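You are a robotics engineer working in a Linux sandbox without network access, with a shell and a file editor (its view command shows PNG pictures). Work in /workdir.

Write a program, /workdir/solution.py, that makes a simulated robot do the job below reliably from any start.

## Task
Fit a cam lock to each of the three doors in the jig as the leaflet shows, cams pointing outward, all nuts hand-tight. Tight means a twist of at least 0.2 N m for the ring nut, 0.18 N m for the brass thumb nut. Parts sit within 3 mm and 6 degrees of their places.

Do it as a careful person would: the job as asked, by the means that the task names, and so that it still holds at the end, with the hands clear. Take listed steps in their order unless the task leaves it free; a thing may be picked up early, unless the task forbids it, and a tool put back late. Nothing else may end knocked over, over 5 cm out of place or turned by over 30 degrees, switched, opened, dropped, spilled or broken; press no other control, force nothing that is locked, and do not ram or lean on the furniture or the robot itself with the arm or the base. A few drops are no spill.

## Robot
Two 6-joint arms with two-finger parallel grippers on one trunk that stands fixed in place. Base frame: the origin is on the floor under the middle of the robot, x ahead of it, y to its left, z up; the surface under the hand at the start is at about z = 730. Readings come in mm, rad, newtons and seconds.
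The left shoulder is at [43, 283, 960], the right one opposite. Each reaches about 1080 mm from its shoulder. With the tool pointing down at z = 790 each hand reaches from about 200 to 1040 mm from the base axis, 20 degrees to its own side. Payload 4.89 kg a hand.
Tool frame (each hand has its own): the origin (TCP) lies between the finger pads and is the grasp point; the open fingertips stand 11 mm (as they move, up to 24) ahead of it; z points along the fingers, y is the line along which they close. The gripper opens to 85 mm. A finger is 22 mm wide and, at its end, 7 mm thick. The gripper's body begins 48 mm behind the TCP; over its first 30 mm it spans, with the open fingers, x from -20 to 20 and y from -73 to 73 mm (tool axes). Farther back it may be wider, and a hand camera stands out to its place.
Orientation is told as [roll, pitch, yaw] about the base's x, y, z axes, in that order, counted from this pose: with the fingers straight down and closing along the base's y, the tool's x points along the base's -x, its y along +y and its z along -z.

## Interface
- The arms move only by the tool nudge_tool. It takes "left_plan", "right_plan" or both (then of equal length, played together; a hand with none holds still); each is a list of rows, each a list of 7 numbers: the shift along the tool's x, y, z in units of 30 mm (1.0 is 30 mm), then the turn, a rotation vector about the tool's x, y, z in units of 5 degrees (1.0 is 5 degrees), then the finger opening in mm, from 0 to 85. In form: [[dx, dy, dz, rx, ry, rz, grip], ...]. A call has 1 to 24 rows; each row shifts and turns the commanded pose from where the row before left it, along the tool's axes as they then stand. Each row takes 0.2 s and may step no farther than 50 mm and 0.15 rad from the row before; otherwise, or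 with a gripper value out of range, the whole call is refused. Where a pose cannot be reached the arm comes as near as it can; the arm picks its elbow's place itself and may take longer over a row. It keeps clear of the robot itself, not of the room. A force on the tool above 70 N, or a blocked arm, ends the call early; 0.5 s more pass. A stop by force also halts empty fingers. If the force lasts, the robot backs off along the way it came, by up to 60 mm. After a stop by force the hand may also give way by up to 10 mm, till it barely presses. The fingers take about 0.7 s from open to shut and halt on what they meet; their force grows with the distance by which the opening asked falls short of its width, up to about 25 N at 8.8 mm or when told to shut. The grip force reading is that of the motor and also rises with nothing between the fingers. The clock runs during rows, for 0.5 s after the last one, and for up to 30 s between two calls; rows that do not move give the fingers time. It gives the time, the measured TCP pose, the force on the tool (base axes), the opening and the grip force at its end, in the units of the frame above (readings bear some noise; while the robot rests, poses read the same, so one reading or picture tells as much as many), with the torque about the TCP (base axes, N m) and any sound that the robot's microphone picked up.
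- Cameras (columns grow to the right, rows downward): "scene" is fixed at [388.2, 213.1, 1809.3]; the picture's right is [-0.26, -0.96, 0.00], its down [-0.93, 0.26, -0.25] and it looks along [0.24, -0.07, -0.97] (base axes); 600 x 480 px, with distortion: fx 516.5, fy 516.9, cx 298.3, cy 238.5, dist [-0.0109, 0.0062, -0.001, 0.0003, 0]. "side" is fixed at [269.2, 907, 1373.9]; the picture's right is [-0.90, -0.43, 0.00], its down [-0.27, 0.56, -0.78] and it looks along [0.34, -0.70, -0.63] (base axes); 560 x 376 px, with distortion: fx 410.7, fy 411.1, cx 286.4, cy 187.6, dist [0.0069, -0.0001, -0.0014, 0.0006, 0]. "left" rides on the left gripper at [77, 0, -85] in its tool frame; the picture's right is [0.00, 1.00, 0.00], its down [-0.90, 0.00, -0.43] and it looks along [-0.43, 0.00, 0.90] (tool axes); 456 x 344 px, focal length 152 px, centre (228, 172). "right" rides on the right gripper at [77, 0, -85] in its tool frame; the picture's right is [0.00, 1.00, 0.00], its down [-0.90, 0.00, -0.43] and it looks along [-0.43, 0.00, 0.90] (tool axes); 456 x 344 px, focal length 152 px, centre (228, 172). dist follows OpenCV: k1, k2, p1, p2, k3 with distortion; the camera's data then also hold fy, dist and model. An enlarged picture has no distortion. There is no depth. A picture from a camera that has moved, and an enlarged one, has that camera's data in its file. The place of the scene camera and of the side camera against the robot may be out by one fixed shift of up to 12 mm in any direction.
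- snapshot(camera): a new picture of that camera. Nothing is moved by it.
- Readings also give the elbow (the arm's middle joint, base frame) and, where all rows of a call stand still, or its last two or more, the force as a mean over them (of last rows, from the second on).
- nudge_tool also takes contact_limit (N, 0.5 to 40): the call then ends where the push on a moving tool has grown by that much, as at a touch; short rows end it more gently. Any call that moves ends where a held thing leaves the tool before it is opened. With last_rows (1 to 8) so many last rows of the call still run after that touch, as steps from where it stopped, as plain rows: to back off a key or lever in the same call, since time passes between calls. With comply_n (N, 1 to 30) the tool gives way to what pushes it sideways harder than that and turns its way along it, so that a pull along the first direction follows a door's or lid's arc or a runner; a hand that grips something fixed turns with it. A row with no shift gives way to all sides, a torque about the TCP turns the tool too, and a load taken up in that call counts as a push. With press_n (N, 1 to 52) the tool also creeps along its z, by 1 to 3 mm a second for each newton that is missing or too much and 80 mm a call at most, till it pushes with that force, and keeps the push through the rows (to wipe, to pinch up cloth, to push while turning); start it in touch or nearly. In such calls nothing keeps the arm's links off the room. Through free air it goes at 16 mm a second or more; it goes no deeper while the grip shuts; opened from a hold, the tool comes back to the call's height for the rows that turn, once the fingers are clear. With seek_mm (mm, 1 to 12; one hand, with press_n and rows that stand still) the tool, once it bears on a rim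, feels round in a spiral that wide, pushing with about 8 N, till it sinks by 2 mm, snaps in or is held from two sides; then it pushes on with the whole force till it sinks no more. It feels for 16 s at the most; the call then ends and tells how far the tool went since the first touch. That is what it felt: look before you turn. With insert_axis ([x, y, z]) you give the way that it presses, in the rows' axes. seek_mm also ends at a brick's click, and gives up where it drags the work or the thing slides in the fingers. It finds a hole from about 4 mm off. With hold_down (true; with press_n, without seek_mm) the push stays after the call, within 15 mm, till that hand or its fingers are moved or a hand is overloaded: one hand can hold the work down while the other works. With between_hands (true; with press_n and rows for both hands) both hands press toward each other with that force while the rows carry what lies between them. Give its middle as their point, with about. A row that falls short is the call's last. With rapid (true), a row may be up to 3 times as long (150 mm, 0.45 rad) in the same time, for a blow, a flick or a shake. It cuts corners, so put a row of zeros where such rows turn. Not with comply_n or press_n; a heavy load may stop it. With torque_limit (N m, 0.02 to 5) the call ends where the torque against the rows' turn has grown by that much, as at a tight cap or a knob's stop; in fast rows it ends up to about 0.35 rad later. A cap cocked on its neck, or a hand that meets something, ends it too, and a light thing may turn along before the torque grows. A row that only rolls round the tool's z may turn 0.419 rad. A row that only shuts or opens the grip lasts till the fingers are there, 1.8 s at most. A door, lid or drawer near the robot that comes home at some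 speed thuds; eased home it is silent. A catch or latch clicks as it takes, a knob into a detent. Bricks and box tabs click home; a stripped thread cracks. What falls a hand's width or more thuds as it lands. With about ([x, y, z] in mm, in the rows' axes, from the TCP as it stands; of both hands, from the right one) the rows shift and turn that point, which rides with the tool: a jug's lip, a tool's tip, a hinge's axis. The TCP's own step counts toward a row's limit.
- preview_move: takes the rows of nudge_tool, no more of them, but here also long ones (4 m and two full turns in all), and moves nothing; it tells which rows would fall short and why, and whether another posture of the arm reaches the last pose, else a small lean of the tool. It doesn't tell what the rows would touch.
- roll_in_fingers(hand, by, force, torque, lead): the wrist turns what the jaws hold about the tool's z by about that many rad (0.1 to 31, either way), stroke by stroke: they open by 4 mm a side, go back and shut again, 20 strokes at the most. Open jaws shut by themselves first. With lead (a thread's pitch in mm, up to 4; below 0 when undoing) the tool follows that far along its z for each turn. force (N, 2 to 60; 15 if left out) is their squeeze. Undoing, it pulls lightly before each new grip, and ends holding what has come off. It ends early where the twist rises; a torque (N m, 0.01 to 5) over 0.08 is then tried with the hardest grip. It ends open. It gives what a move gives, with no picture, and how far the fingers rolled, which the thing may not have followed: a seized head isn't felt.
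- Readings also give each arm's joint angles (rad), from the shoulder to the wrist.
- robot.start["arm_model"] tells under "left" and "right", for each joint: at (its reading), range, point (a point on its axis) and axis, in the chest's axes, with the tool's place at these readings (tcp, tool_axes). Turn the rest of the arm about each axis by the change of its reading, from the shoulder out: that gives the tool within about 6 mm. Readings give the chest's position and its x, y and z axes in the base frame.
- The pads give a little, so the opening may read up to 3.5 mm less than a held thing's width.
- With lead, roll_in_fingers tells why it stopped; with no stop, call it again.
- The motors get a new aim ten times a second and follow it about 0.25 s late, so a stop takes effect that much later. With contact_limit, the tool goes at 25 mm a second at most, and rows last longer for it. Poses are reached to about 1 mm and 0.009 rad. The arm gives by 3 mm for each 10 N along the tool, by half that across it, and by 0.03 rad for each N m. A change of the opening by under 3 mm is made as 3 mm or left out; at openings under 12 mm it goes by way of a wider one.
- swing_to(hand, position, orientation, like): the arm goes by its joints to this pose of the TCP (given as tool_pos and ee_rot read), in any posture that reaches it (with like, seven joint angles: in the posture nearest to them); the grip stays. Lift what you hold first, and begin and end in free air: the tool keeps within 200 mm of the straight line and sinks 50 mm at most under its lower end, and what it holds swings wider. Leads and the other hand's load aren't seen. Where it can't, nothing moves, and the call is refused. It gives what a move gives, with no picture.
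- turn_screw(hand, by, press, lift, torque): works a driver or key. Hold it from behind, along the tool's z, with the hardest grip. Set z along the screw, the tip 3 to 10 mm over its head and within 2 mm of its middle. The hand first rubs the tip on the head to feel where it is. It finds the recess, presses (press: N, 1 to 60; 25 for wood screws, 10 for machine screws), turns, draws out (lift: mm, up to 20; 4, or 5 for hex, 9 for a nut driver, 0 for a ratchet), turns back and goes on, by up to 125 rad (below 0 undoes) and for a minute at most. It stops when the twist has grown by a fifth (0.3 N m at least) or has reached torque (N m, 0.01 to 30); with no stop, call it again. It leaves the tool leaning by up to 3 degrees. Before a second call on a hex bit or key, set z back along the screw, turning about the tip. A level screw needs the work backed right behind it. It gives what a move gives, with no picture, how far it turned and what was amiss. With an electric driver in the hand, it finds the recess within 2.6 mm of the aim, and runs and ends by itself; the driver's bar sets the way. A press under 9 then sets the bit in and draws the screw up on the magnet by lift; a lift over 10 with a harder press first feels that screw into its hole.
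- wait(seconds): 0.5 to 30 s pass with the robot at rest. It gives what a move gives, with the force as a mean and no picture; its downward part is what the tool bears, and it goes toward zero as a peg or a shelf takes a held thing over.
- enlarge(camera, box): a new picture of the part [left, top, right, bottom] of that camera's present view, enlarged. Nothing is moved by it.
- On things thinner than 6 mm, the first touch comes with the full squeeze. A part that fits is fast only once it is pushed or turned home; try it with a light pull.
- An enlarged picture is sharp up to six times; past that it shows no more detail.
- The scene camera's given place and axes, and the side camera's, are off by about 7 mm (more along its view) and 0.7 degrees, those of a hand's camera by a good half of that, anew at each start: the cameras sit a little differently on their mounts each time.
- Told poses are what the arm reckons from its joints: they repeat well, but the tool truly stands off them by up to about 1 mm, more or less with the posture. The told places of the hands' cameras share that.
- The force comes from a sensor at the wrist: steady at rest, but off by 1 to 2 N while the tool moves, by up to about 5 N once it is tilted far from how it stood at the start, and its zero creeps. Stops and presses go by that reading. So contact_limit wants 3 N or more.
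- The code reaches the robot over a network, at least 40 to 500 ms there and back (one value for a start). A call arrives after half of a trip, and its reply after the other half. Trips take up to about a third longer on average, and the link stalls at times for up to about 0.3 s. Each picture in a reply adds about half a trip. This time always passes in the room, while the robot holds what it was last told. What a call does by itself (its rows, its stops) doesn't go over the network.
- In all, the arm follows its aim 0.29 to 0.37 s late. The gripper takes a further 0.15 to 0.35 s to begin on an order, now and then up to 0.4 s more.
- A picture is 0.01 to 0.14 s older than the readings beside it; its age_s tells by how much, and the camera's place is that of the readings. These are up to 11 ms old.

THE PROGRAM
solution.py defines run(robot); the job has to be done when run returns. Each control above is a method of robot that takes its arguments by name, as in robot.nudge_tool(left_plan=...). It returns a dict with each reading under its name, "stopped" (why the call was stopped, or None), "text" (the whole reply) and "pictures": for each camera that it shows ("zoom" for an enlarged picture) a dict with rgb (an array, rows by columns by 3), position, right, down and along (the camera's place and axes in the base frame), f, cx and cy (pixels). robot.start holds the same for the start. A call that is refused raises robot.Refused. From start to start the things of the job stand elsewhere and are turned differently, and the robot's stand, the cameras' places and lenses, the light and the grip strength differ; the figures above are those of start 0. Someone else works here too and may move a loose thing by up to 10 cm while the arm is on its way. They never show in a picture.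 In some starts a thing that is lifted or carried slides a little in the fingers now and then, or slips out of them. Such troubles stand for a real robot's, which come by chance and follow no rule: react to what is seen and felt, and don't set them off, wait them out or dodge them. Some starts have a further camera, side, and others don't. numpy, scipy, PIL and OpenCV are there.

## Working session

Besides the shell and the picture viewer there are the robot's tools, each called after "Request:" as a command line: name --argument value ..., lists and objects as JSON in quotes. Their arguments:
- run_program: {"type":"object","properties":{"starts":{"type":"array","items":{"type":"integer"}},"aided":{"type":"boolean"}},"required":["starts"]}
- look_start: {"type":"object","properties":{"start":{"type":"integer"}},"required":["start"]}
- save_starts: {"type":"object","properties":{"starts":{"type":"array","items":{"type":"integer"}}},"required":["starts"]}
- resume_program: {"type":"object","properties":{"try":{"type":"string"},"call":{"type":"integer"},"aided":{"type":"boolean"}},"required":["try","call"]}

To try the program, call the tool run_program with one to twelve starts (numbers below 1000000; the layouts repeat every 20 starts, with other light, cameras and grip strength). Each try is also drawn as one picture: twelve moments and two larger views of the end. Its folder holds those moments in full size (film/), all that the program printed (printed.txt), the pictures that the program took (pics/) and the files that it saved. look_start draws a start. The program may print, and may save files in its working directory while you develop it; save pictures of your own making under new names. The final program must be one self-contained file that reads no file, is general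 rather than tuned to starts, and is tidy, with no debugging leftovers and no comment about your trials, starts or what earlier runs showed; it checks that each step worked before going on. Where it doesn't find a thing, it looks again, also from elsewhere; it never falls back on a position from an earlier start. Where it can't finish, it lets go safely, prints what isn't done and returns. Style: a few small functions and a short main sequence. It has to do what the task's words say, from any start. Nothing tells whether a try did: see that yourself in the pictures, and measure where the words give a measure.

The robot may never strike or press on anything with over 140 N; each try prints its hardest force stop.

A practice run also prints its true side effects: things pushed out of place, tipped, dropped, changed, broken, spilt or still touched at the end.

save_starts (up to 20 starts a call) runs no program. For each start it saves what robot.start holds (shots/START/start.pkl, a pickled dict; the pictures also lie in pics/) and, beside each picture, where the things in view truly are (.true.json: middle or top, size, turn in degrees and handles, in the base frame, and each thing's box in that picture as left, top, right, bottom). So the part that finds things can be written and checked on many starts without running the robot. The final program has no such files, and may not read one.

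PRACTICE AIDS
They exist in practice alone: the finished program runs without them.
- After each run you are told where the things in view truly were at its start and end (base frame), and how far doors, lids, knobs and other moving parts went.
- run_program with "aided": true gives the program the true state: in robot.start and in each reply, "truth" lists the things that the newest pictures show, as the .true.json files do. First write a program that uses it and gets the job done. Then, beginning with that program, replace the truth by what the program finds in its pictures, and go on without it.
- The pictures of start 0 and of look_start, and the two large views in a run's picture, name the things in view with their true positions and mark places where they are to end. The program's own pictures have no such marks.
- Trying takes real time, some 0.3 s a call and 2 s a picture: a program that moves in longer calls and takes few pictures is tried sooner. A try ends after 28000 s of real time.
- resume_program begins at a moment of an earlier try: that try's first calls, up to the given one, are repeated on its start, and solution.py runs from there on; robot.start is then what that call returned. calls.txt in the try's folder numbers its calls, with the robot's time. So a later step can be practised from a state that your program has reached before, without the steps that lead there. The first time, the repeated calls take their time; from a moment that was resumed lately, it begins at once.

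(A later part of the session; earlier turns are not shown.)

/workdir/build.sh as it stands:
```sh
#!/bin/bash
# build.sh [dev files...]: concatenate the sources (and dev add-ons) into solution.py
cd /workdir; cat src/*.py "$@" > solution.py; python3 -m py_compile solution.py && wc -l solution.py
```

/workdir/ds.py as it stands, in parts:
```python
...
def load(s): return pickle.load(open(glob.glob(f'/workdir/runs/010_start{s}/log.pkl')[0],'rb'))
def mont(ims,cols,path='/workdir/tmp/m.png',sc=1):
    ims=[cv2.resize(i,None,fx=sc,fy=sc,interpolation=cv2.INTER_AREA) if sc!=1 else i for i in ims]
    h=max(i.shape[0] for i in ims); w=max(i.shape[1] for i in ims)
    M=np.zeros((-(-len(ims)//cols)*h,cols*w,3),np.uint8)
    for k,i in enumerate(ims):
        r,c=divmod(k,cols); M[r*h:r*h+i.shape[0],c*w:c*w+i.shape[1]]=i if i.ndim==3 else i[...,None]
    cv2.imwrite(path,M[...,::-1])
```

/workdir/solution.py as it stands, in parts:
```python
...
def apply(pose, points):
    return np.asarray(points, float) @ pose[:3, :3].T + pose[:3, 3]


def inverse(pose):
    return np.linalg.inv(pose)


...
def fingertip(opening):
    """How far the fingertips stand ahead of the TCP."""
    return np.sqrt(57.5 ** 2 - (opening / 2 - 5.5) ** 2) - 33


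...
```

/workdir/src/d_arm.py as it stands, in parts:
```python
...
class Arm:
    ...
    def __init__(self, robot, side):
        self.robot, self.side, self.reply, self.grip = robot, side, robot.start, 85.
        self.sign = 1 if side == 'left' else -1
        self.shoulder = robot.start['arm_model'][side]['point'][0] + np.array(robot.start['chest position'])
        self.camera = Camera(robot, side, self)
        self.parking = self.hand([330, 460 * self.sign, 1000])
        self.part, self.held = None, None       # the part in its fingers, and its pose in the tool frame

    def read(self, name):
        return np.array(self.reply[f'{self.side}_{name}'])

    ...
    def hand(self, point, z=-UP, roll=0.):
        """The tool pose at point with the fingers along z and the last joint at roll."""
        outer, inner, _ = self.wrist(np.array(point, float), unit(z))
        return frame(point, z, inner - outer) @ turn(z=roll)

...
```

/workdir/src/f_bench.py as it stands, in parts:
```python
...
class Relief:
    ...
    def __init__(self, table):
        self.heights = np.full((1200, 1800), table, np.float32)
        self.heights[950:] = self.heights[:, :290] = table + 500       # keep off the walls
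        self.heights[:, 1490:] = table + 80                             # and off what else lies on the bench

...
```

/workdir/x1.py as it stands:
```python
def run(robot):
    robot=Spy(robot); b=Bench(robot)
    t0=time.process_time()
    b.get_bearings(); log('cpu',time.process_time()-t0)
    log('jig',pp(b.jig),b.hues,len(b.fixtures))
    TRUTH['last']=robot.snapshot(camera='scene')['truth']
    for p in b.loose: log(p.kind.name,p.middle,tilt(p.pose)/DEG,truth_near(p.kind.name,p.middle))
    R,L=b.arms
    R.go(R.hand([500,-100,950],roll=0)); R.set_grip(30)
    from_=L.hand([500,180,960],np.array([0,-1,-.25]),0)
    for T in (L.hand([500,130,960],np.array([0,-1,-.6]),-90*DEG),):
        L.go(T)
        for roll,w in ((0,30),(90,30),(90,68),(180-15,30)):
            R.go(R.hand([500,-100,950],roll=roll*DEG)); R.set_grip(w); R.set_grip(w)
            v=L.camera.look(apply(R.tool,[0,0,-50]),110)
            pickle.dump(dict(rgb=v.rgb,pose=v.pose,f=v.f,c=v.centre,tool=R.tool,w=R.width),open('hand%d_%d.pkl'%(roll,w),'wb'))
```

View /workdir/start0/pics/000_scene.png

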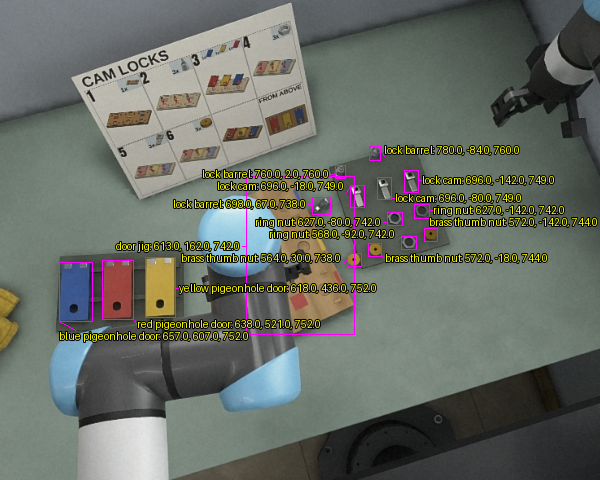

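View /workdir/start0/pics/000_side.png

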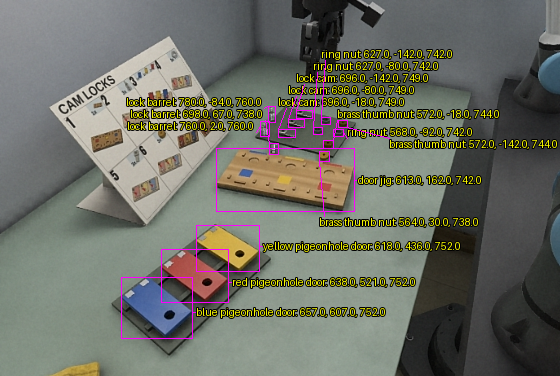

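```bash
cd /workdir && cat reach.py | head -40; head -50 tmp/truth.txt; ls runs shots | head -80; cat runs/011_*/out.txt
```

```text
import json,glob,numpy as np
def truth(s):
    T={}
    for f in sorted(glob.glob(f'shots/{s%20}/pics/*.true.json')):
        for t in json.load(open(f))['things']: T[(t['name'],tuple(t['centre']))]=t
    return list(T.values())
if __name__=='__main__':
  for s in range(20):
    T=truth(s); j=[t for t in T if 'jig' in t['name']][0]; a=np.radians(j['yaw']); R=np.array([[np.cos(a),-np.sin(a)],[np.sin(a),np.cos(a)]])
    d=lambda p,y:int(np.hypot(p[0]-60,p[1]-y))
    pk=[j['centre'][:2]+R@[x,-36] for x in(-100,0,100)]
    print(s,'pockets L',[d(p,420) for p in pk],'R',[d(p,-420) for p in pk],end=' | ')
    for k in('barrel','ring','cam','thumb'): print(k,sorted(d(t['centre'],420) for t in T if k in t['name']),end=' ')
    print('Rmax',max(d(t['centre'],-420) for t in T if 'door' not in t['name']))
== start 0 ['scene', 'right', 'left', 'side'] L [512.2, 228.4, 1069.9] R [681.6, -280.9, 1014.3] [0.1, -0.0, 960.0] scene [ 388.2  213.1 1809.3] (480, 600, 3) 516.5 (344, 456, 3) 152.5
    blue pigeonh [657, 607, 752] [58, 120, 11] -103 0 [746, 757]
    brass thumb  [564, 30, 738] [26, 26, 12] 11 18 [727, 748]
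    brass thumb  [572, -142, 744] [26, 26, 12] -90 0 [738, 750]
    brass thumb  [572, -18, 744] [26, 26, 12] -90 0 [738, 750]
    door jig     [613, 162, 742] [310, 156, 25] 9 0 [730, 755]
    lock barrel  [698, 67, 738] [23, 23, 44] -79 100 [722, 754]
    lock barrel  [760, 2, 760] [23, 23, 44] 132 0 [738, 782]
    lock barrel  [780, -84, 760] [23, 23, 44] 34 0 [738, 782]
    lock cam     [696, -142, 749] [20, 48, 8] -90 0 [745, 753]
    lock cam     [696, -80, 749] [20, 48, 8] -90 0 [745, 753]
    lock cam     [696, -18, 749] [20, 48, 8] -90 0 [745, 753]
    red pigeonho [638, 521, 752] [58, 120, 11] -103 0 [746, 757]
    ring nut     [568, -92, 742] [26, 30, 9] -70 0 [738, 747]
    ring nut     [627, -142, 742] [26, 30, 9] -90 0 [738, 747]
    ring nut     [627, -80, 742] [26, 30, 9] -90 0 [738, 747]
    yellow pigeo [618, 436, 752] [58, 120, 11] -103 0 [746, 757]
== start 1 ['scene', 'right', 'left', 'side'] L [519.7, 210.0, 1068.0] R [546.5, -249.6, 1019.6] [-0.1, 0.1, 960.0] scene [ 367.    37.  1827.8] (480, 600, 3) 579.7 (344, 456, 3) 152.5
    blue pigeonh [652, 585, 752] [58, 120, 11] -94 0 [746, 757]
    brass thumb  [534, -204, 740] [26, 26, 12] 79 34 [726, 753]
    brass thumb  [563, -154, 744] [26, 26, 12] 88 0 [738, 750]
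    brass thumb  [704, -21, 738] [26, 26, 12] -32 20 [726, 750]
    door jig     [629, 195, 742] [310, 156, 25] -178 0 [730, 755]
    lock barrel  [745, -122, 760] [23, 23, 44] 95 0 [738, 782]
    lock barrel  [757, -68, 760] [23, 23, 44] -90 0 [738, 782]
    lock barrel  [817, -250, 739] [23, 23, 44] -132 98 [720, 758]
    lock cam     [696, -192, 749] [20, 48, 8] -90 0 [745, 753]
    lock cam     [696, -130, 749] [20, 48, 8] -90 0 [745, 753]
    lock cam     [696, -68, 749] [20, 48, 8] -90 0 [745, 753]
    red pigeonho [646, 497, 752] [58, 120, 11] -94 0 [746, 757]
    ring nut     [617, -234, 741] [26, 30, 9] -58 29 [728, 754]
    ring nut     [627, -130, 742] [26, 30, 9] -90 0 [738, 747]
    ring nut     [647, -24, 740] [26, 30, 9] 6 25 [729, 751]
    yellow pigeo [641, 409, 752] [58, 120, 11] -94 0 [746, 757]
== start 2 ['scene', 'right', 'left', 'side'] L [534.2, 170.7, 987.6] R [618.5, -358.3, 1065.7] [0.1, 0.0, 959.8] scene [ 382.5  -34.2 1841.7] (480, 600, 3) 577.8 (344, 456, 3) 152.5
    blue pigeonh [649, 627, 752] [58, 120, 11] -78 0 [746, 757]
    brass thumb  [536, -172, 740] [26, 26, 12] -153 42 [724, 756]
    brass thumb  [572, -80, 744] [26, 26, 12] -90 0 [738, 750]
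    brass thumb  [630, 5, 744] [26, 26, 12] -52 0 [738, 750]
    door jig     [667, 210, 742] [310, 156, 25] -90 0 [730, 755]
    lock barrel  [601, -221, 739] [23, 23, 44] -6 98 [720, 758]
    lock barrel  [757, -80, 760] [23, 23, 44] -90 0 [738, 782]
    lock barrel  [759, -35, 760] [23, 23, 44] -141 0 [738, 782]
    lock cam     [696, -142, 749] [20, 48, 8] -90 0 [745, 753]
    lock cam     [696, -80, 749] [20, 48, 8] -90 0 [745, 753]
    lock cam     [696, -18, 749] [20, 48, 8] -90 0 [745, 753]
    red pigeonho [668, 541, 752] [58, 120, 11] -78 0 [746, 757]
    ring nut     [599, -126, 742] [26, 30, 9] 47 0 [738, 747]
    ring nut     [722, 24, 741] [26, 30, 9] 94 33 [730, 752]
    ring nut     [779, -184, 740] [26, 30, 9] -103 22 [728, 751]
runs:
002_start0
003_start0
004_start0
005_start11
006_start11
007_start11
008_start11
009_start20
009_start21
009_start23
009_start26
010_start41
010_start42
010_start43
010_start45
010_start46
010_start47
010_start50
010_start52
010_start54
010_start56
011_start62
011_start66

shots:
0
1
10
11
12
13
14
15
16
17
18
19
2
3
4
5
6
7
8
9
5 13   > nudge_tool {} None ['right hand out of reach, approached as far as the arm can: row 23 (row 23: joint 3 at its end (1 is at the shoulder); short by 23.0 mm and 0.017 rad)']
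6 14   > nudge_tool {} None ['right hand out of reach, approached as far as the arm can: row 1 (row 1: joint 3 at its end (1 is at the shoulder); short by 34.0 mm and 0.017 rad)']
6 16   > nudge_tool {} None ['right hand out of reach, approached as far as the arm can: row 1 (row 1: joint 3 at its end (1 is at the shoulder); short by 34.0 mm and 0.017 rad)']
12 29   > nudge_tool {} None ['right hand out of reach, approached as far as the arm can: row 11 (row 11: the arm would meet the other arm; short by 11.0 mm and 0.14 rad)']
16 36   > nudge_tool {} None ['right hand out of reach, approached as far as the arm can: row 10 (row 10: the arm would meet the other arm; short by 7.0 mm and 0.087 rad)']
```

```bash
cd /workdir && for d in runs/011_*; do echo == $d; ls $d; cat $d/out.txt; cut -c1-200 $d/calls.txt | head -40; done; python3 -c "
import pickle
s=pickle.load(open('shots/2/start.pkl','rb'))
import pprint; pprint.pprint(s['arm_model']['right'],width=200)"
```

```text
== runs/011_start62
calls.txt
film
film.png
out.txt
pics
printed.txt
solution.py
5 13   > nudge_tool {} None ['right hand out of reach, approached as far as the arm can: row 23 (row 23: joint 3 at its end (1 is at the shoulder); short by 23.0 mm and 0.017 rad)']
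6 14   > nudge_tool {} None ['right hand out of reach, approached as far as the arm can: row 1 (row 1: joint 3 at its end (1 is at the shoulder); short by 34.0 mm and 0.017 rad)']
1 3.3 s nudge_tool
2 6.4 s nudge_tool
3 6.5 s enlarge
4 6.6 s enlarge
5 12.8 s nudge_tool
6 13.8 s nudge_tool
7 13.8 s enlarge
8 18.6 s nudge_tool
9 18.7 s enlarge
10 21.9 s nudge_tool
11 21.9 s enlarge
12 25.3 s nudge_tool
13 25.4 s enlarge
14 28.8 s nudge_tool
15 28.8 s enlarge
16 32.2 s nudge_tool
17 32.3 s enlarge
18 35.4 s nudge_tool
19 35.5 s enlarge
== runs/011_start66
calls.txt
film
film.png
out.txt
pics
printed.txt
solution.py
6 16   > nudge_tool {} None ['right hand out of reach, approached as far as the arm can: row 1 (row 1: joint 3 at its end (1 is at the shoulder); short by 34.0 mm and 0.017 rad)']
12 29   > nudge_tool {} None ['right hand out of reach, approached as far as the arm can: row 11 (row 11: the arm would meet the other arm; short by 11.0 mm and 0.14 rad)']
16 36   > nudge_tool {} None ['right hand out of reach, approached as far as the arm can: row 10 (row 10: the arm would meet the other arm; short by 7.0 mm and 0.087 rad)']
1 3.3 s nudge_tool
2 6.6 s nudge_tool
3 6.9 s enlarge
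4 7.4 s enlarge
5 14.5 s nudge_tool
6 15.7 s nudge_tool
7 15.9 s enlarge
8 21.1 s nudge_tool
9 21.4 s enlarge
10 25.0 s nudge_tool
11 25.2 s enlarge
12 28.6 s nudge_tool
13 28.9 s enlarge
14 32.6 s nudge_tool
15 32.9 s enlarge
16 36.1 s nudge_tool
17 36.4 s enlarge
18 39.9 s nudge_tool
19 40.2 s enlarge
{'at': [-0.1302, 0.14155, 0.0, 1.61722, 1.76051, 1.57376, -0.13107],
 'axis': [[0.0, 0.0, 1.0], [0.1298, 0.9915, 0.0], [0.0, 0.0, 0.0], [0.1298, 0.9915, 0.0], [-0.1298, -0.9915, 0.0], [-0.9915, 0.1298, -0.0017], [0.0013, -0.0031, -1.0]],
 'point': [[60.0, -420.0, 0.0], [77.9, -283.2, 0.0], [77.9, -283.2, 0.0], [120.4, -420.8, 420.7], [502.2, -470.8, 347.5], [518.7, -344.9, 347.5], [618.0, -358.2, 247.7]],
 'range': [[-2.96706, 2.96706], [-1.65806, 1.95477], [0.0, 0.0], [0.03491, 2.86234], [-1.15192, 4.76475], [-2.96706, 2.96706], [-3.05433, 3.05433]],
 'slides': [False, False, False, False, False, False, False],
 'tcp': [618.2, -358.6, 105.6],
 'tool_axes': [[-1.0, -0.0008, -0.0013], [-0.0008, 1.0, -0.0031], [0.0013, -0.0031, -1.0]]}
```

```bash
cd /workdir && cat ds.py mont.py; ls shots/6/pics; python3 - <<'E'
import cv2,numpy as np,glob
ims=[]
for s in range(20):
    f=glob.glob(f'shots/{s}/pics/*scene.png')[0]
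    im=cv2.resize(cv2.imread(f),(380,304),interpolation=cv2.INTER_AREA); cv2.putText(im,str(s),(5,20),0,.7,(0,0,255),2); ims.append(im)
cv2.imwrite('tmp/m.png',np.vstack([np.hstack(ims[i*5:i*5+5]) for i in range(4)]))
E
```

```text
import pickle,cv2,numpy as np,glob
np.set_printoptions(precision=2,suppress=True,linewidth=200)
STARTS=[41,42,43,45,46,47,50,52,54,56]
def load(s): return pickle.load(open(glob.glob(f'/workdir/runs/010_start{s}/log.pkl')[0],'rb'))
def mont(ims,cols,path='/workdir/tmp/m.png',sc=1):
    ims=[cv2.resize(i,None,fx=sc,fy=sc,interpolation=cv2.INTER_AREA) if sc!=1 else i for i in ims]
    h=max(i.shape[0] for i in ims); w=max(i.shape[1] for i in ims)
    M=np.zeros((-(-len(ims)//cols)*h,cols*w,3),np.uint8)
    for k,i in enumerate(ims):
        r,c=divmod(k,cols); M[r*h:r*h+i.shape[0],c*w:c*w+i.shape[1]]=i if i.ndim==3 else i[...,None]
    cv2.imwrite(path,M[...,::-1])
import sys, cv2, numpy as np
# usage: mont.py out cols scale files...
out, cols, sc = sys.argv[1], int(sys.argv[2]), float(sys.argv[3])
ims=[cv2.imread(f) for f in sys.argv[4:]]
ims=[cv2.resize(i,None,fx=sc,fy=sc,interpolation=cv2.INTER_AREA if sc<1 else cv2.INTER_CUBIC) for i in ims]
h=max(i.shape[0] for i in ims); w=max(i.shape[1] for i in ims)
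rows=(len(ims)+cols-1)//cols
M=np.zeros((rows*h,cols*w,3),np.uint8)
for k,i in enumerate(ims):
    r,c=divmod(k,cols); M[r*h:r*h+i.shape[0],c*w:c*w+i.shape[1]]=i
cv2.imwrite(out,M)
000_left.json
000_left.png
000_left.true.json
000_right.json
000_right.png
000_right.true.json
000_scene.json
000_scene.png
000_scene.true.json
000_side.json
000_side.png
000_side.true.json
```

View /workdir/tmp/m.png

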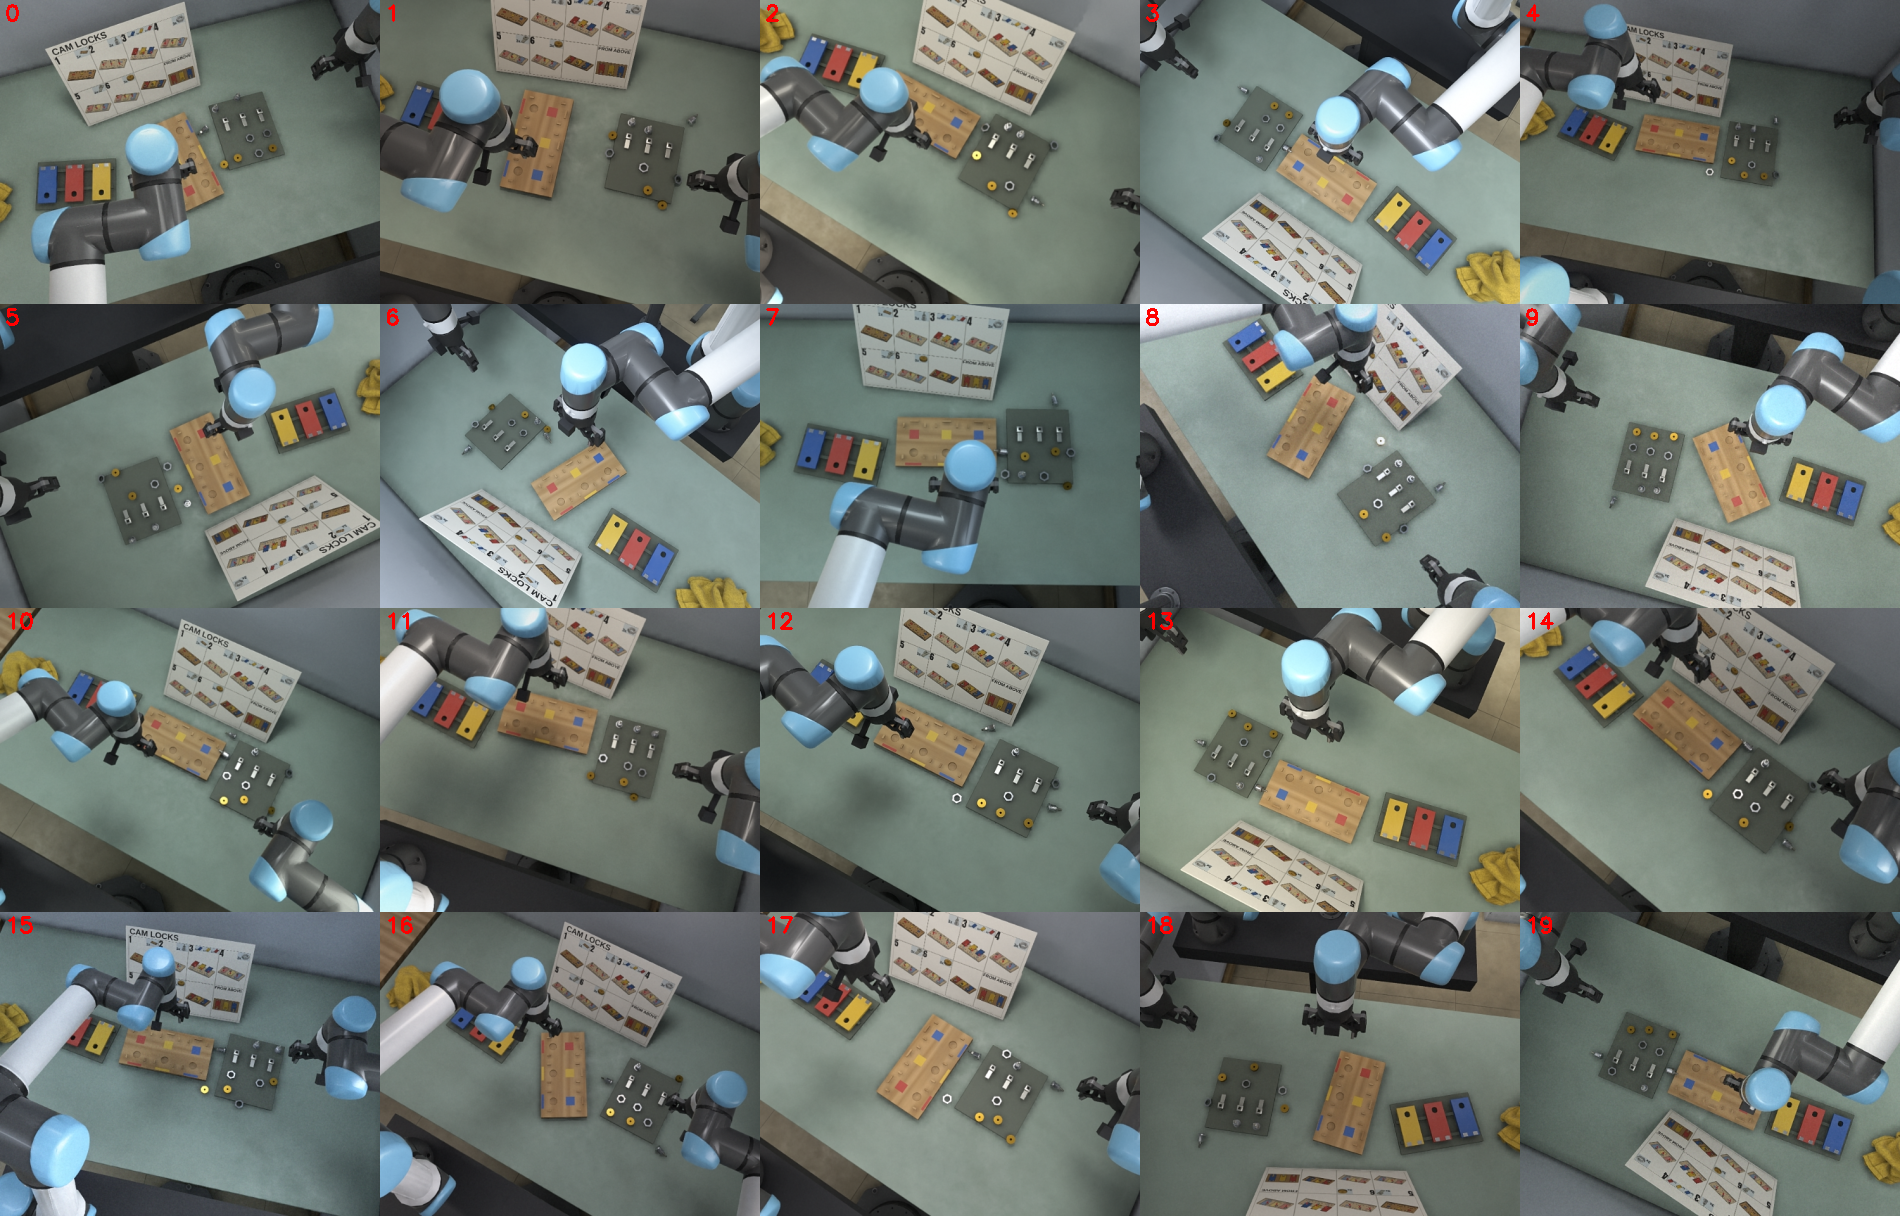

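View /workdir/runs/011_start66/film.png

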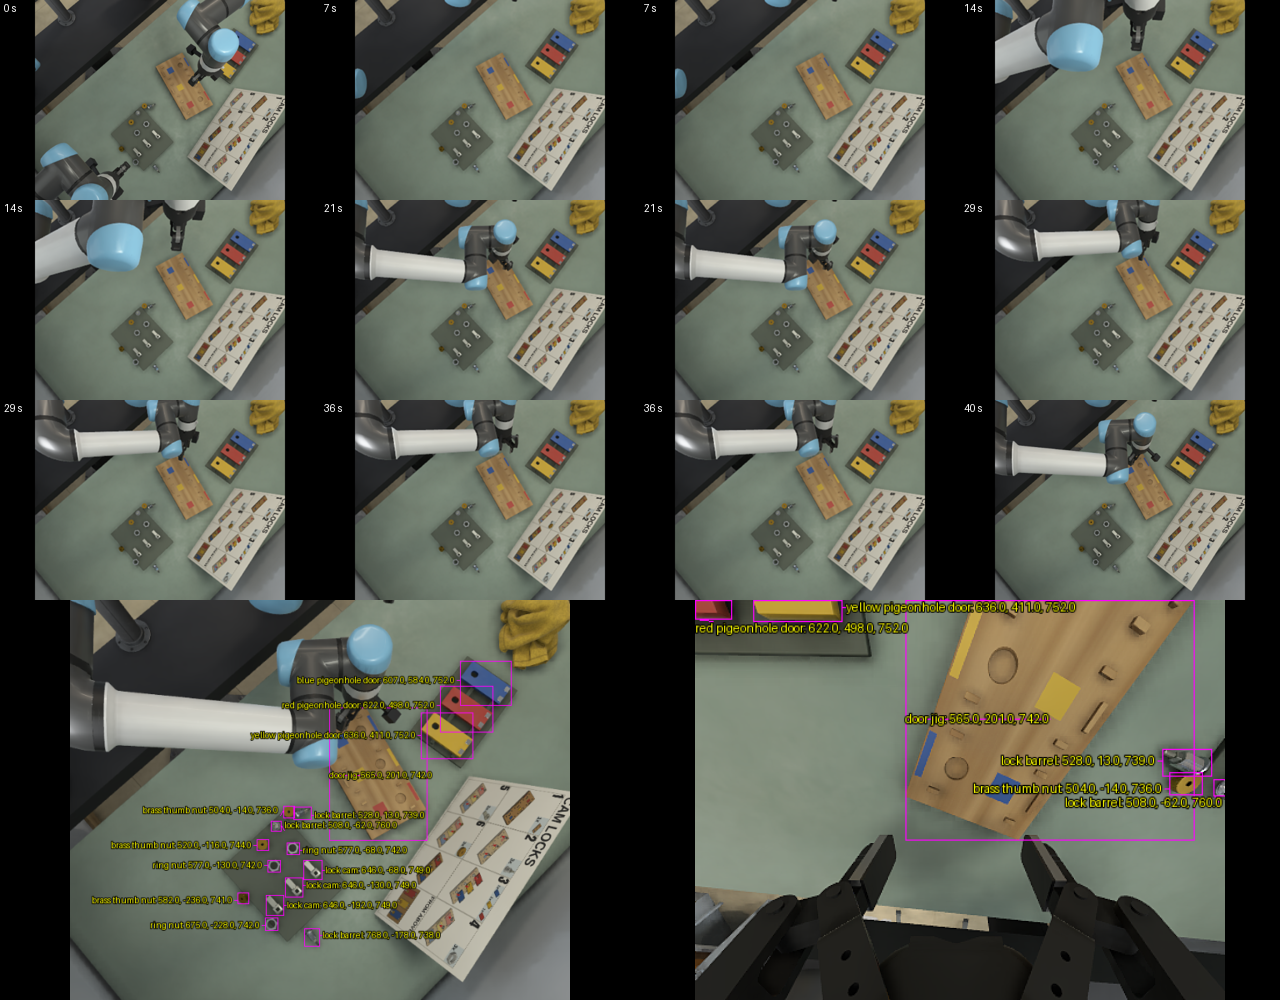

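```bash
cd /workdir && python3 - <<'E'
import re
p='src/d_arm.py'; s=open(p).read()
s=s.replace("self.parking = self.hand([330, 460 * self.sign, 1000])","self.parking = self.hand(self.shoulder + ([200, 190, 40] if side == 'left' else [250, 0, 40]))")
open(p,'w').write(s)
p='src/f_bench.py'; s=open(p).read()
s=s.replace("self.heights[:, :290] = table + 500 ","self.heights[:, :230] = table + 500 ")
open(p,'w').write(s)
E
./build.sh dev.py x1.py
```

```text
892 solution.py
```

Request:
run_program --starts '[62,66,70]' --aided true

```text
start 62: the program ran to its end; ended at 113 s after 62 calls; force stops 0; side effects: none; picture: runs/012_start62/film.png
truly, at the start (base frame, mm): door jig middle [667.0, 210.0, 742.0], turned -90.0 degrees; lock barrel middle [759.0, -35.0, 760.0], turned -141.0 degrees; red pigeonhole door middle [668.0, 541.0, 752.0], turned -78.0 degrees; lock cam middle [696.0, -18.0, 749.0], turned -90.0 degrees; lock barrel middle [757.0, -80.0, 760.0], turned -90.0 degrees; yellow pigeonhole door middle [687.0, 455.0, 752.0], turned -78.0 degrees; lock cam middle [696.0, -80.0, 749.0], turned -90.0 degrees; lock barrel middle [601.0, -221.0, 739.0], turned -6.0 degrees; blue pigeonhole door middle [650.0, 627.0, 752.0], turned -78.0 degrees; lock cam middle [696.0, -142.0, 749.0], turned -90.0 degrees; ring nut middle [722.0, 24.0, 741.0], turned 94.0 degrees; brass thumb nut middle [630.0, 5.0, 744.0], turned -52.0 degrees; ring nut middle [599.0, -126.0, 742.0], turned 47.0 degrees; brass thumb nut middle [572.0, -80.0, 744.0], turned -90.0 degrees; ring nut middle [779.0, -184.0, 740.0], turned -103.0 degrees; brass thumb nut middle [535.0, -173.0, 740.0], turned -153.0 degrees
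truly, at the end (base frame, mm): door jig middle [667.0, 210.0, 742.0], turned -90.0 degrees; lock barrel middle [759.0, -35.0, 760.0], turned -141.0 degrees; red pigeonhole door middle [668.0, 541.0, 752.0], turned -78.0 degrees; lock cam middle [696.0, -18.0, 749.0], turned -90.0 degrees; lock barrel middle [757.0, -80.0, 760.0], turned -90.0 degrees; yellow pigeonhole door middle [687.0, 455.0, 752.0], turned -78.0 degrees; lock cam middle [696.0, -80.0, 749.0], turned -90.0 degrees; lock barrel middle [601.0, -221.0, 739.0], turned -6.0 degrees; blue pigeonhole door middle [650.0, 627.0, 752.0], turned -78.0 degrees; lock cam middle [696.0, -142.0, 749.0], turned -90.0 degrees; ring nut middle [722.0, 24.0, 741.0], turned 94.0 degrees; brass thumb nut middle [630.0, 5.0, 744.0], turned -52.0 degrees; ring nut middle [599.0, -126.0, 742.0], turned 47.0 degrees; brass thumb nut middle [572.0, -80.0, 744.0], turned -90.0 degrees; ring nut middle [779.0, -184.0, 740.0], turned -103.0 degrees; brass thumb nut middle [535.0, -173.0, 740.0], turned -153.0 degrees

start 66: the program ran to its end; ended at 134 s after 67 calls; force stops 0; side effects: none; picture: runs/012_start66/film.png
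truly, at the start (base frame, mm): door jig middle [565.0, 201.0, 742.0], turned 166.0 degrees; lock barrel middle [508.0, -62.0, 760.0], turned 113.0 degrees; red pigeonhole door middle [622.0, 498.0, 752.0], turned -81.0 degrees; lock cam middle [646.0, -68.0, 749.0], turned -90.0 degrees; lock barrel middle [528.0, 13.0, 739.0], turned 176.0 degrees; yellow pigeonhole door middle [636.0, 411.0, 752.0], turned -81.0 degrees; lock cam middle [646.0, -130.0, 749.0], turned -90.0 degrees; lock barrel middle [768.0, -178.0, 738.0], turned -5.0 degrees; blue pigeonhole door middle [607.0, 584.0, 752.0], turned -81.0 degrees; lock cam middle [646.0, -192.0, 749.0], turned -90.0 degrees; ring nut middle [577.0, -68.0, 742.0], turned -90.0 degrees; brass thumb nut middle [504.0, -14.0, 736.0], turned 52.0 degrees; ring nut middle [577.0, -130.0, 742.0], turned -90.0 degrees; brass thumb nut middle [520.0, -116.0, 744.0], turned 84.0 degrees; ring nut middle [675.0, -228.0, 742.0], turned -89.0 degrees; brass thumb nut middle [582.0, -236.0, 741.0], turned -103.0 degrees
truly, at the end (base frame, mm): door jig middle [565.0, 201.0, 742.0], turned 166.0 degrees; lock barrel middle [508.0, -62.0, 760.0], turned 113.0 degrees; red pigeonhole door middle [622.0, 498.0, 752.0], turned -81.0 degrees; lock cam middle [646.0, -68.0, 749.0], turned -90.0 degrees; lock barrel middle [528.0, 13.0, 739.0], turned 176.0 degrees; yellow pigeonhole door middle [636.0, 411.0, 752.0], turned -81.0 degrees; lock cam middle [646.0, -130.0, 749.0], turned -90.0 degrees; lock barrel middle [768.0, -178.0, 738.0], turned -5.0 degrees; blue pigeonhole door middle [607.0, 584.0, 752.0], turned -81.0 degrees; lock cam middle [646.0, -192.0, 749.0], turned -90.0 degrees; ring nut middle [577.0,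 -68.0, 742.0], turned -90.0 degrees; brass thumb nut middle [504.0, -14.0, 736.0], turned 52.0 degrees; ring nut middle [577.0, -130.0, 742.0], turned -90.0 degrees; brass thumb nut middle [520.0, -116.0, 744.0], turned 84.0 degrees; ring nut middle [675.0, -228.0, 742.0], turned -89.0 degrees; brass thumb nut middle [582.0, -236.0, 741.0], turned -103.0 degrees

start 70: the program ran to its end; ended at 117 s after 64 calls; force stops 0; side effects: none; picture: runs/012_start70/film.png
truly, at the start (base frame, mm): door jig middle [717.0, 60.0, 742.0], turned -90.0 degrees; lock barrel middle [754.0, -101.0, 751.0], turned -105.0 degrees; red pigeonhole door middle [738.0, 394.0, 752.0], turned -86.0 degrees; lock cam middle [746.0, -168.0, 749.0], turned -90.0 degrees; lock barrel middle [812.0, -199.0, 760.0], turned 83.0 degrees; yellow pigeonhole door middle [744.0, 306.0, 752.0], turned -86.0 degrees; lock cam middle [746.0, -230.0, 749.0], turned -90.0 degrees; lock barrel middle [834.0, -92.0, 739.0], turned 172.0 degrees; blue pigeonhole door middle [731.0, 482.0, 752.0], turned -86.0 degrees; lock cam middle [746.0, -292.0, 749.0], turned -90.0 degrees; ring nut middle [687.0, -149.0, 742.0], turned 35.0 degrees; brass thumb nut middle [603.0, -179.0, 744.0], turned 126.0 degrees; ring nut middle [687.0, -222.0, 742.0], turned -178.0 degrees; brass thumb nut middle [638.0, -238.0, 744.0], turned -49.0 degrees; ring nut middle [799.0, -335.0, 741.0], turned -7.0 degrees; brass thumb nut middle [650.0, -335.0, 741.0], turned 122.0 degrees
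truly, at the end (base frame, mm): door jig middle [717.0, 60.0, 742.0], turned -90.0 degrees; lock barrel middle [754.0, -101.0, 751.0], turned -105.0 degrees; red pigeonhole door middle [738.0, 394.0, 752.0], turned -86.0 degrees; lock cam middle [746.0, -168.0, 749.0], turned -90.0 degrees; lock barrel middle [812.0, -199.0, 760.0], turned 83.0 degrees; yellow pigeonhole door middle [744.0, 306.0, 752.0], turned -86.0 degrees; lock cam middle [746.0, -230.0, 749.0], turned -90.0 degrees; lock barrel middle [834.0, -92.0, 739.0], turned 172.0 degrees; blue pigeonhole door middle [731.0, 482.0, 752.0], turned -86.0 degrees; lock cam middle [746.0, -292.0, 749.0], turned -90.0 degrees; ring nut middle [687.0, -149.0, 742.0], turned 35.0 degrees; brass thumb nut middle [603.0, -179.0, 744.0], turned 126.0 degrees; ring nut middle [687.0, -222.0, 742.0], turned -178.0 degrees; brass thumb nut middle [638.0, -238.0, 744.0], turned -49.0 degrees; ring nut middle [799.0, -335.0, 741.0], turned -7.0 degrees; brass thumb nut middle [650.0, -335.0, 741.0], turned 122.0 degrees
```

```bash
cd /workdir && for d in runs/012_*; do echo == $d; cat $d/out.txt; done; cat > hm.py <<'E'
import pickle,cv2,numpy as np,glob,sys
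exec(open('solution.py').read().split('# ======== DEV')[0])
from ds import mont
ims=[]
for f in sorted(glob.glob('runs/012_start62/hand*.pkl')):
    d=pickle.load(open(f,'rb')); im=cv2.resize(d['rgb'],None,fx=2,fy=2,interpolation=cv2.INTER_CUBIC)
    w=round(d['w'])
    def pr(P):
        s=apply(inverse(d['pose']),apply(d['tool'],P)); return (s[:,:2]/s[:,2:]*d['f']+d['c']+.5)*2-.5
    tip=fingertip(w)
    boxes=[((-22,-66,-95),(22,66,-46)),((-44,-44,-300),(44,44,-78)),((44,-28,-125),(105,28,-62))]
    for sg in(1,-1): boxes+=[((-11,sg*(w/2),tip-24),(11,sg*(w/2+7),tip)),((-20,sg*w/2,-48),(20,sg*(w/2+30),tip-24))]
    for lo,hi in boxes:
        C=np.array(list(itertools.product(*zip(lo,hi))),float); px=pr(C)
        cv2.polylines(im,[cv2.convexHull(px.astype(np.int32))],True,(0,255,0),1)
    ims.append(im); print(f)
mont(ims,2)
E
python3 hm.py
```

```text
== runs/012_start62
42 77 cpu 7.67
42 77 jig [666.63 209.82 749.63] t0.0 y-90.2 [np.float32(6.0829124), np.float32(43.9117), np.float32(220.61864)] 65
43 77   > snapshot {'camera': 'scene'} None ['taken']
43 77 door [679.94 542.64 750.63] 1.37 ([668.0, 541.0, 752.0], -78.0, 0)
43 77 door [650.26 476.74 750.63] 1.32 ([687.0, 455.0, 752.0], -78.0, 0)
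43 77 door [650.84 617.4  750.64] 0.31 ([650.0, 627.0, 752.0], -78.0, 0)
43 77 ring nut [ 776.48 -184.22  744.22] 21.01 ([779.0, -184.0, 740.0], -103.0, 22)
43 77 cam [696.32 -81.21 744.32] 2.48 ([696.0, -80.0, 749.0], -90.0, 0)
43 77 cam [ 696.1  -143.8   744.33] 1.84 ([696.0, -142.0, 749.0], -90.0, 0)
43 77 lock barrel [761.23 -83.23 745.53] 0.21 ([757.0, -80.0, 760.0], -90.0, 0)
43 77 thumb nut [630.96   4.4  743.29] 18.51 ([630.0, 5.0, 744.0], -52.0, 0)
43 77 ring nut [720.2   23.34 744.48] 33.47 ([722.0, 24.0, 741.0], 94.0, 33)
43 77 cam [696.48 -18.73 744.45] 3.03 ([696.0, -18.0, 749.0], -90.0, 0)
43 77 lock barrel [763.44 -37.61 745.36] 0.21 ([759.0, -35.0, 760.0], -141.0, 0)
43 77 lock barrel [769.01   0.59 744.63] 85.86 ([759.0, -35.0, 760.0], -141.0, 0)
43 77 thumb nut [571.35 -81.52 743.81] 15.35 ([572.0, -80.0, 744.0], -90.0, 0)
43 77 thumb nut [ 533.22 -172.16  743.82] 42.77 ([535.0, -173.0, 740.0], -153.0, 42)
43 77 ring nut [ 596.75 -125.5   746.25] 0.18 ([599.0, -126.0, 742.0], 47.0, 0)
== runs/012_start66
47 89 cpu 7.83
47 89 jig [565.13 201.63 749.79] t0.1 y165.8 [np.float32(7.112049), np.float32(46.80104), np.float32(218.91235)] 65
48 89   > snapshot {'camera': 'scene'} None ['taken']
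48 89 door [620.12 498.53 750.77] 0.6 ([622.0, 498.0, 752.0], -81.0, 0)
48 89 door [634.71 411.74 750.77] 0.52 ([636.0, 411.0, 752.0], -81.0, 0)
48 89 door [605.52 585.44 750.77] 0.56 ([607.0, 584.0, 752.0], -81.0, 0)
48 89 cam [647.25 -66.58 744.08] 3.75 ([646.0, -68.0, 749.0], -90.0, 0)
48 89 cam [ 647.49 -128.88  744.13] 3.39 ([646.0, -130.0, 749.0], -90.0, 0)
48 89 cam [ 647.77 -191.19  744.24] 2.87 ([646.0, -192.0, 749.0], -90.0, 0)
48 89 lock barrel [ 768.83 -174.94  744.33] 100.66 ([768.0, -178.0, 738.0], -5.0, 100)
48 89 thumb nut [ 521.02 -116.14  744.91] 11.58 ([520.0, -116.0, 744.0], 84.0, 0)
48 89 ring nut [578.21 -67.19 744.47] 4.08 ([577.0, -68.0, 742.0], -90.0, 0)
48 89 ring nut [ 578.52 -129.25  744.1 ] 5.65 ([577.0, -130.0, 742.0], -90.0, 0)
48 89 lock barrel [507.54 -61.59 746.28] 0.04 ([508.0, -62.0, 760.0], 113.0, 0)
48 89 thumb nut [505.38 -14.1  743.67] 8.86 ([504.0, -14.0, 736.0], 52.0, 0)
48 89 lock barrel [531.93  12.33 744.55] 85.58 ([528.0, 13.0, 739.0], 176.0, 97)
48 89 ring nut [ 676.98 -227.01  742.52] 9.38 ([675.0, -228.0, 742.0], -89.0, 0)
48 89 thumb nut [ 584.9  -234.12  745.05] 40.64 ([582.0, -236.0, 741.0], -103.0, 40)
== runs/012_start70
44 78 cpu 7.94
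44 78 jig [717.37  60.7  749.99] t0.0 y-90.0 [np.float32(5.267193), np.float32(43.86508), np.float32(221.60443)] 65
45 78   > snapshot {'camera': 'scene'} None ['taken']
45 78 door [737.8  394.36 750.99] 0.75 ([738.0, 394.0, 752.0], -86.0, 0)
45 78 door [719.96 294.29 750.99] 0.62 ([744.0, 306.0, 752.0], -86.0, 0)
45 78 door [713.59 442.39 750.99] 0.37 ([731.0, 482.0, 752.0], -86.0, 0)
45 78 thumb nut [ 639.54 -236.91  744.55] 13.82 ([638.0, -238.0, 744.0], -49.0, 0)
45 78 thumb nut [ 649.01 -335.23  744.8 ] 56.83 ([650.0, -335.0, 741.0], 122.0, 49)
45 78 ring nut [ 688.27 -221.3   743.77] 15.77 ([687.0, -222.0, 742.0], -178.0, 0)
45 78 cam [ 747.91 -291.62  744.56] 3.1 ([746.0, -292.0, 749.0], -90.0, 0)
45 78 cam [ 747.68 -229.17  745.31] 4.04 ([746.0, -230.0, 749.0], -90.0, 0)
45 78 ring nut [ 688.3  -148.23  743.28] 15.61 ([687.0, -149.0, 742.0], 35.0, 0)
45 78 cam [ 748.01 -167.09  744.74] 5.31 ([746.0, -168.0, 749.0], -90.0, 0)
45 78 lock barrel [ 756.49 -100.4   745.2 ] 54.8 ([754.0, -101.0, 751.0], -105.0, 54)
45 78 thumb nut [ 603.97 -178.08  744.87] 7.53 ([603.0, -179.0, 744.0], 126.0, 0)
45 78 lock barrel [ 609.64 -145.39  745.07] 79.19 ([754.0, -101.0, 751.0], -105.0, 54)
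45 78 ring nut [ 797.94 -334.03  745.17] 26.51 ([799.0, -335.0, 741.0], -7.0, 26)
45 78 lock barrel [ 817.7  -198.55  745.71] 0.11 ([812.0, -199.0, 760.0], 83.0, 0)
runs/012_start62/hand0_30.pkl
runs/012_start62/hand165_30.pkl
runs/012_start62/hand90_30.pkl
runs/012_start62/hand90_68.pkl
```

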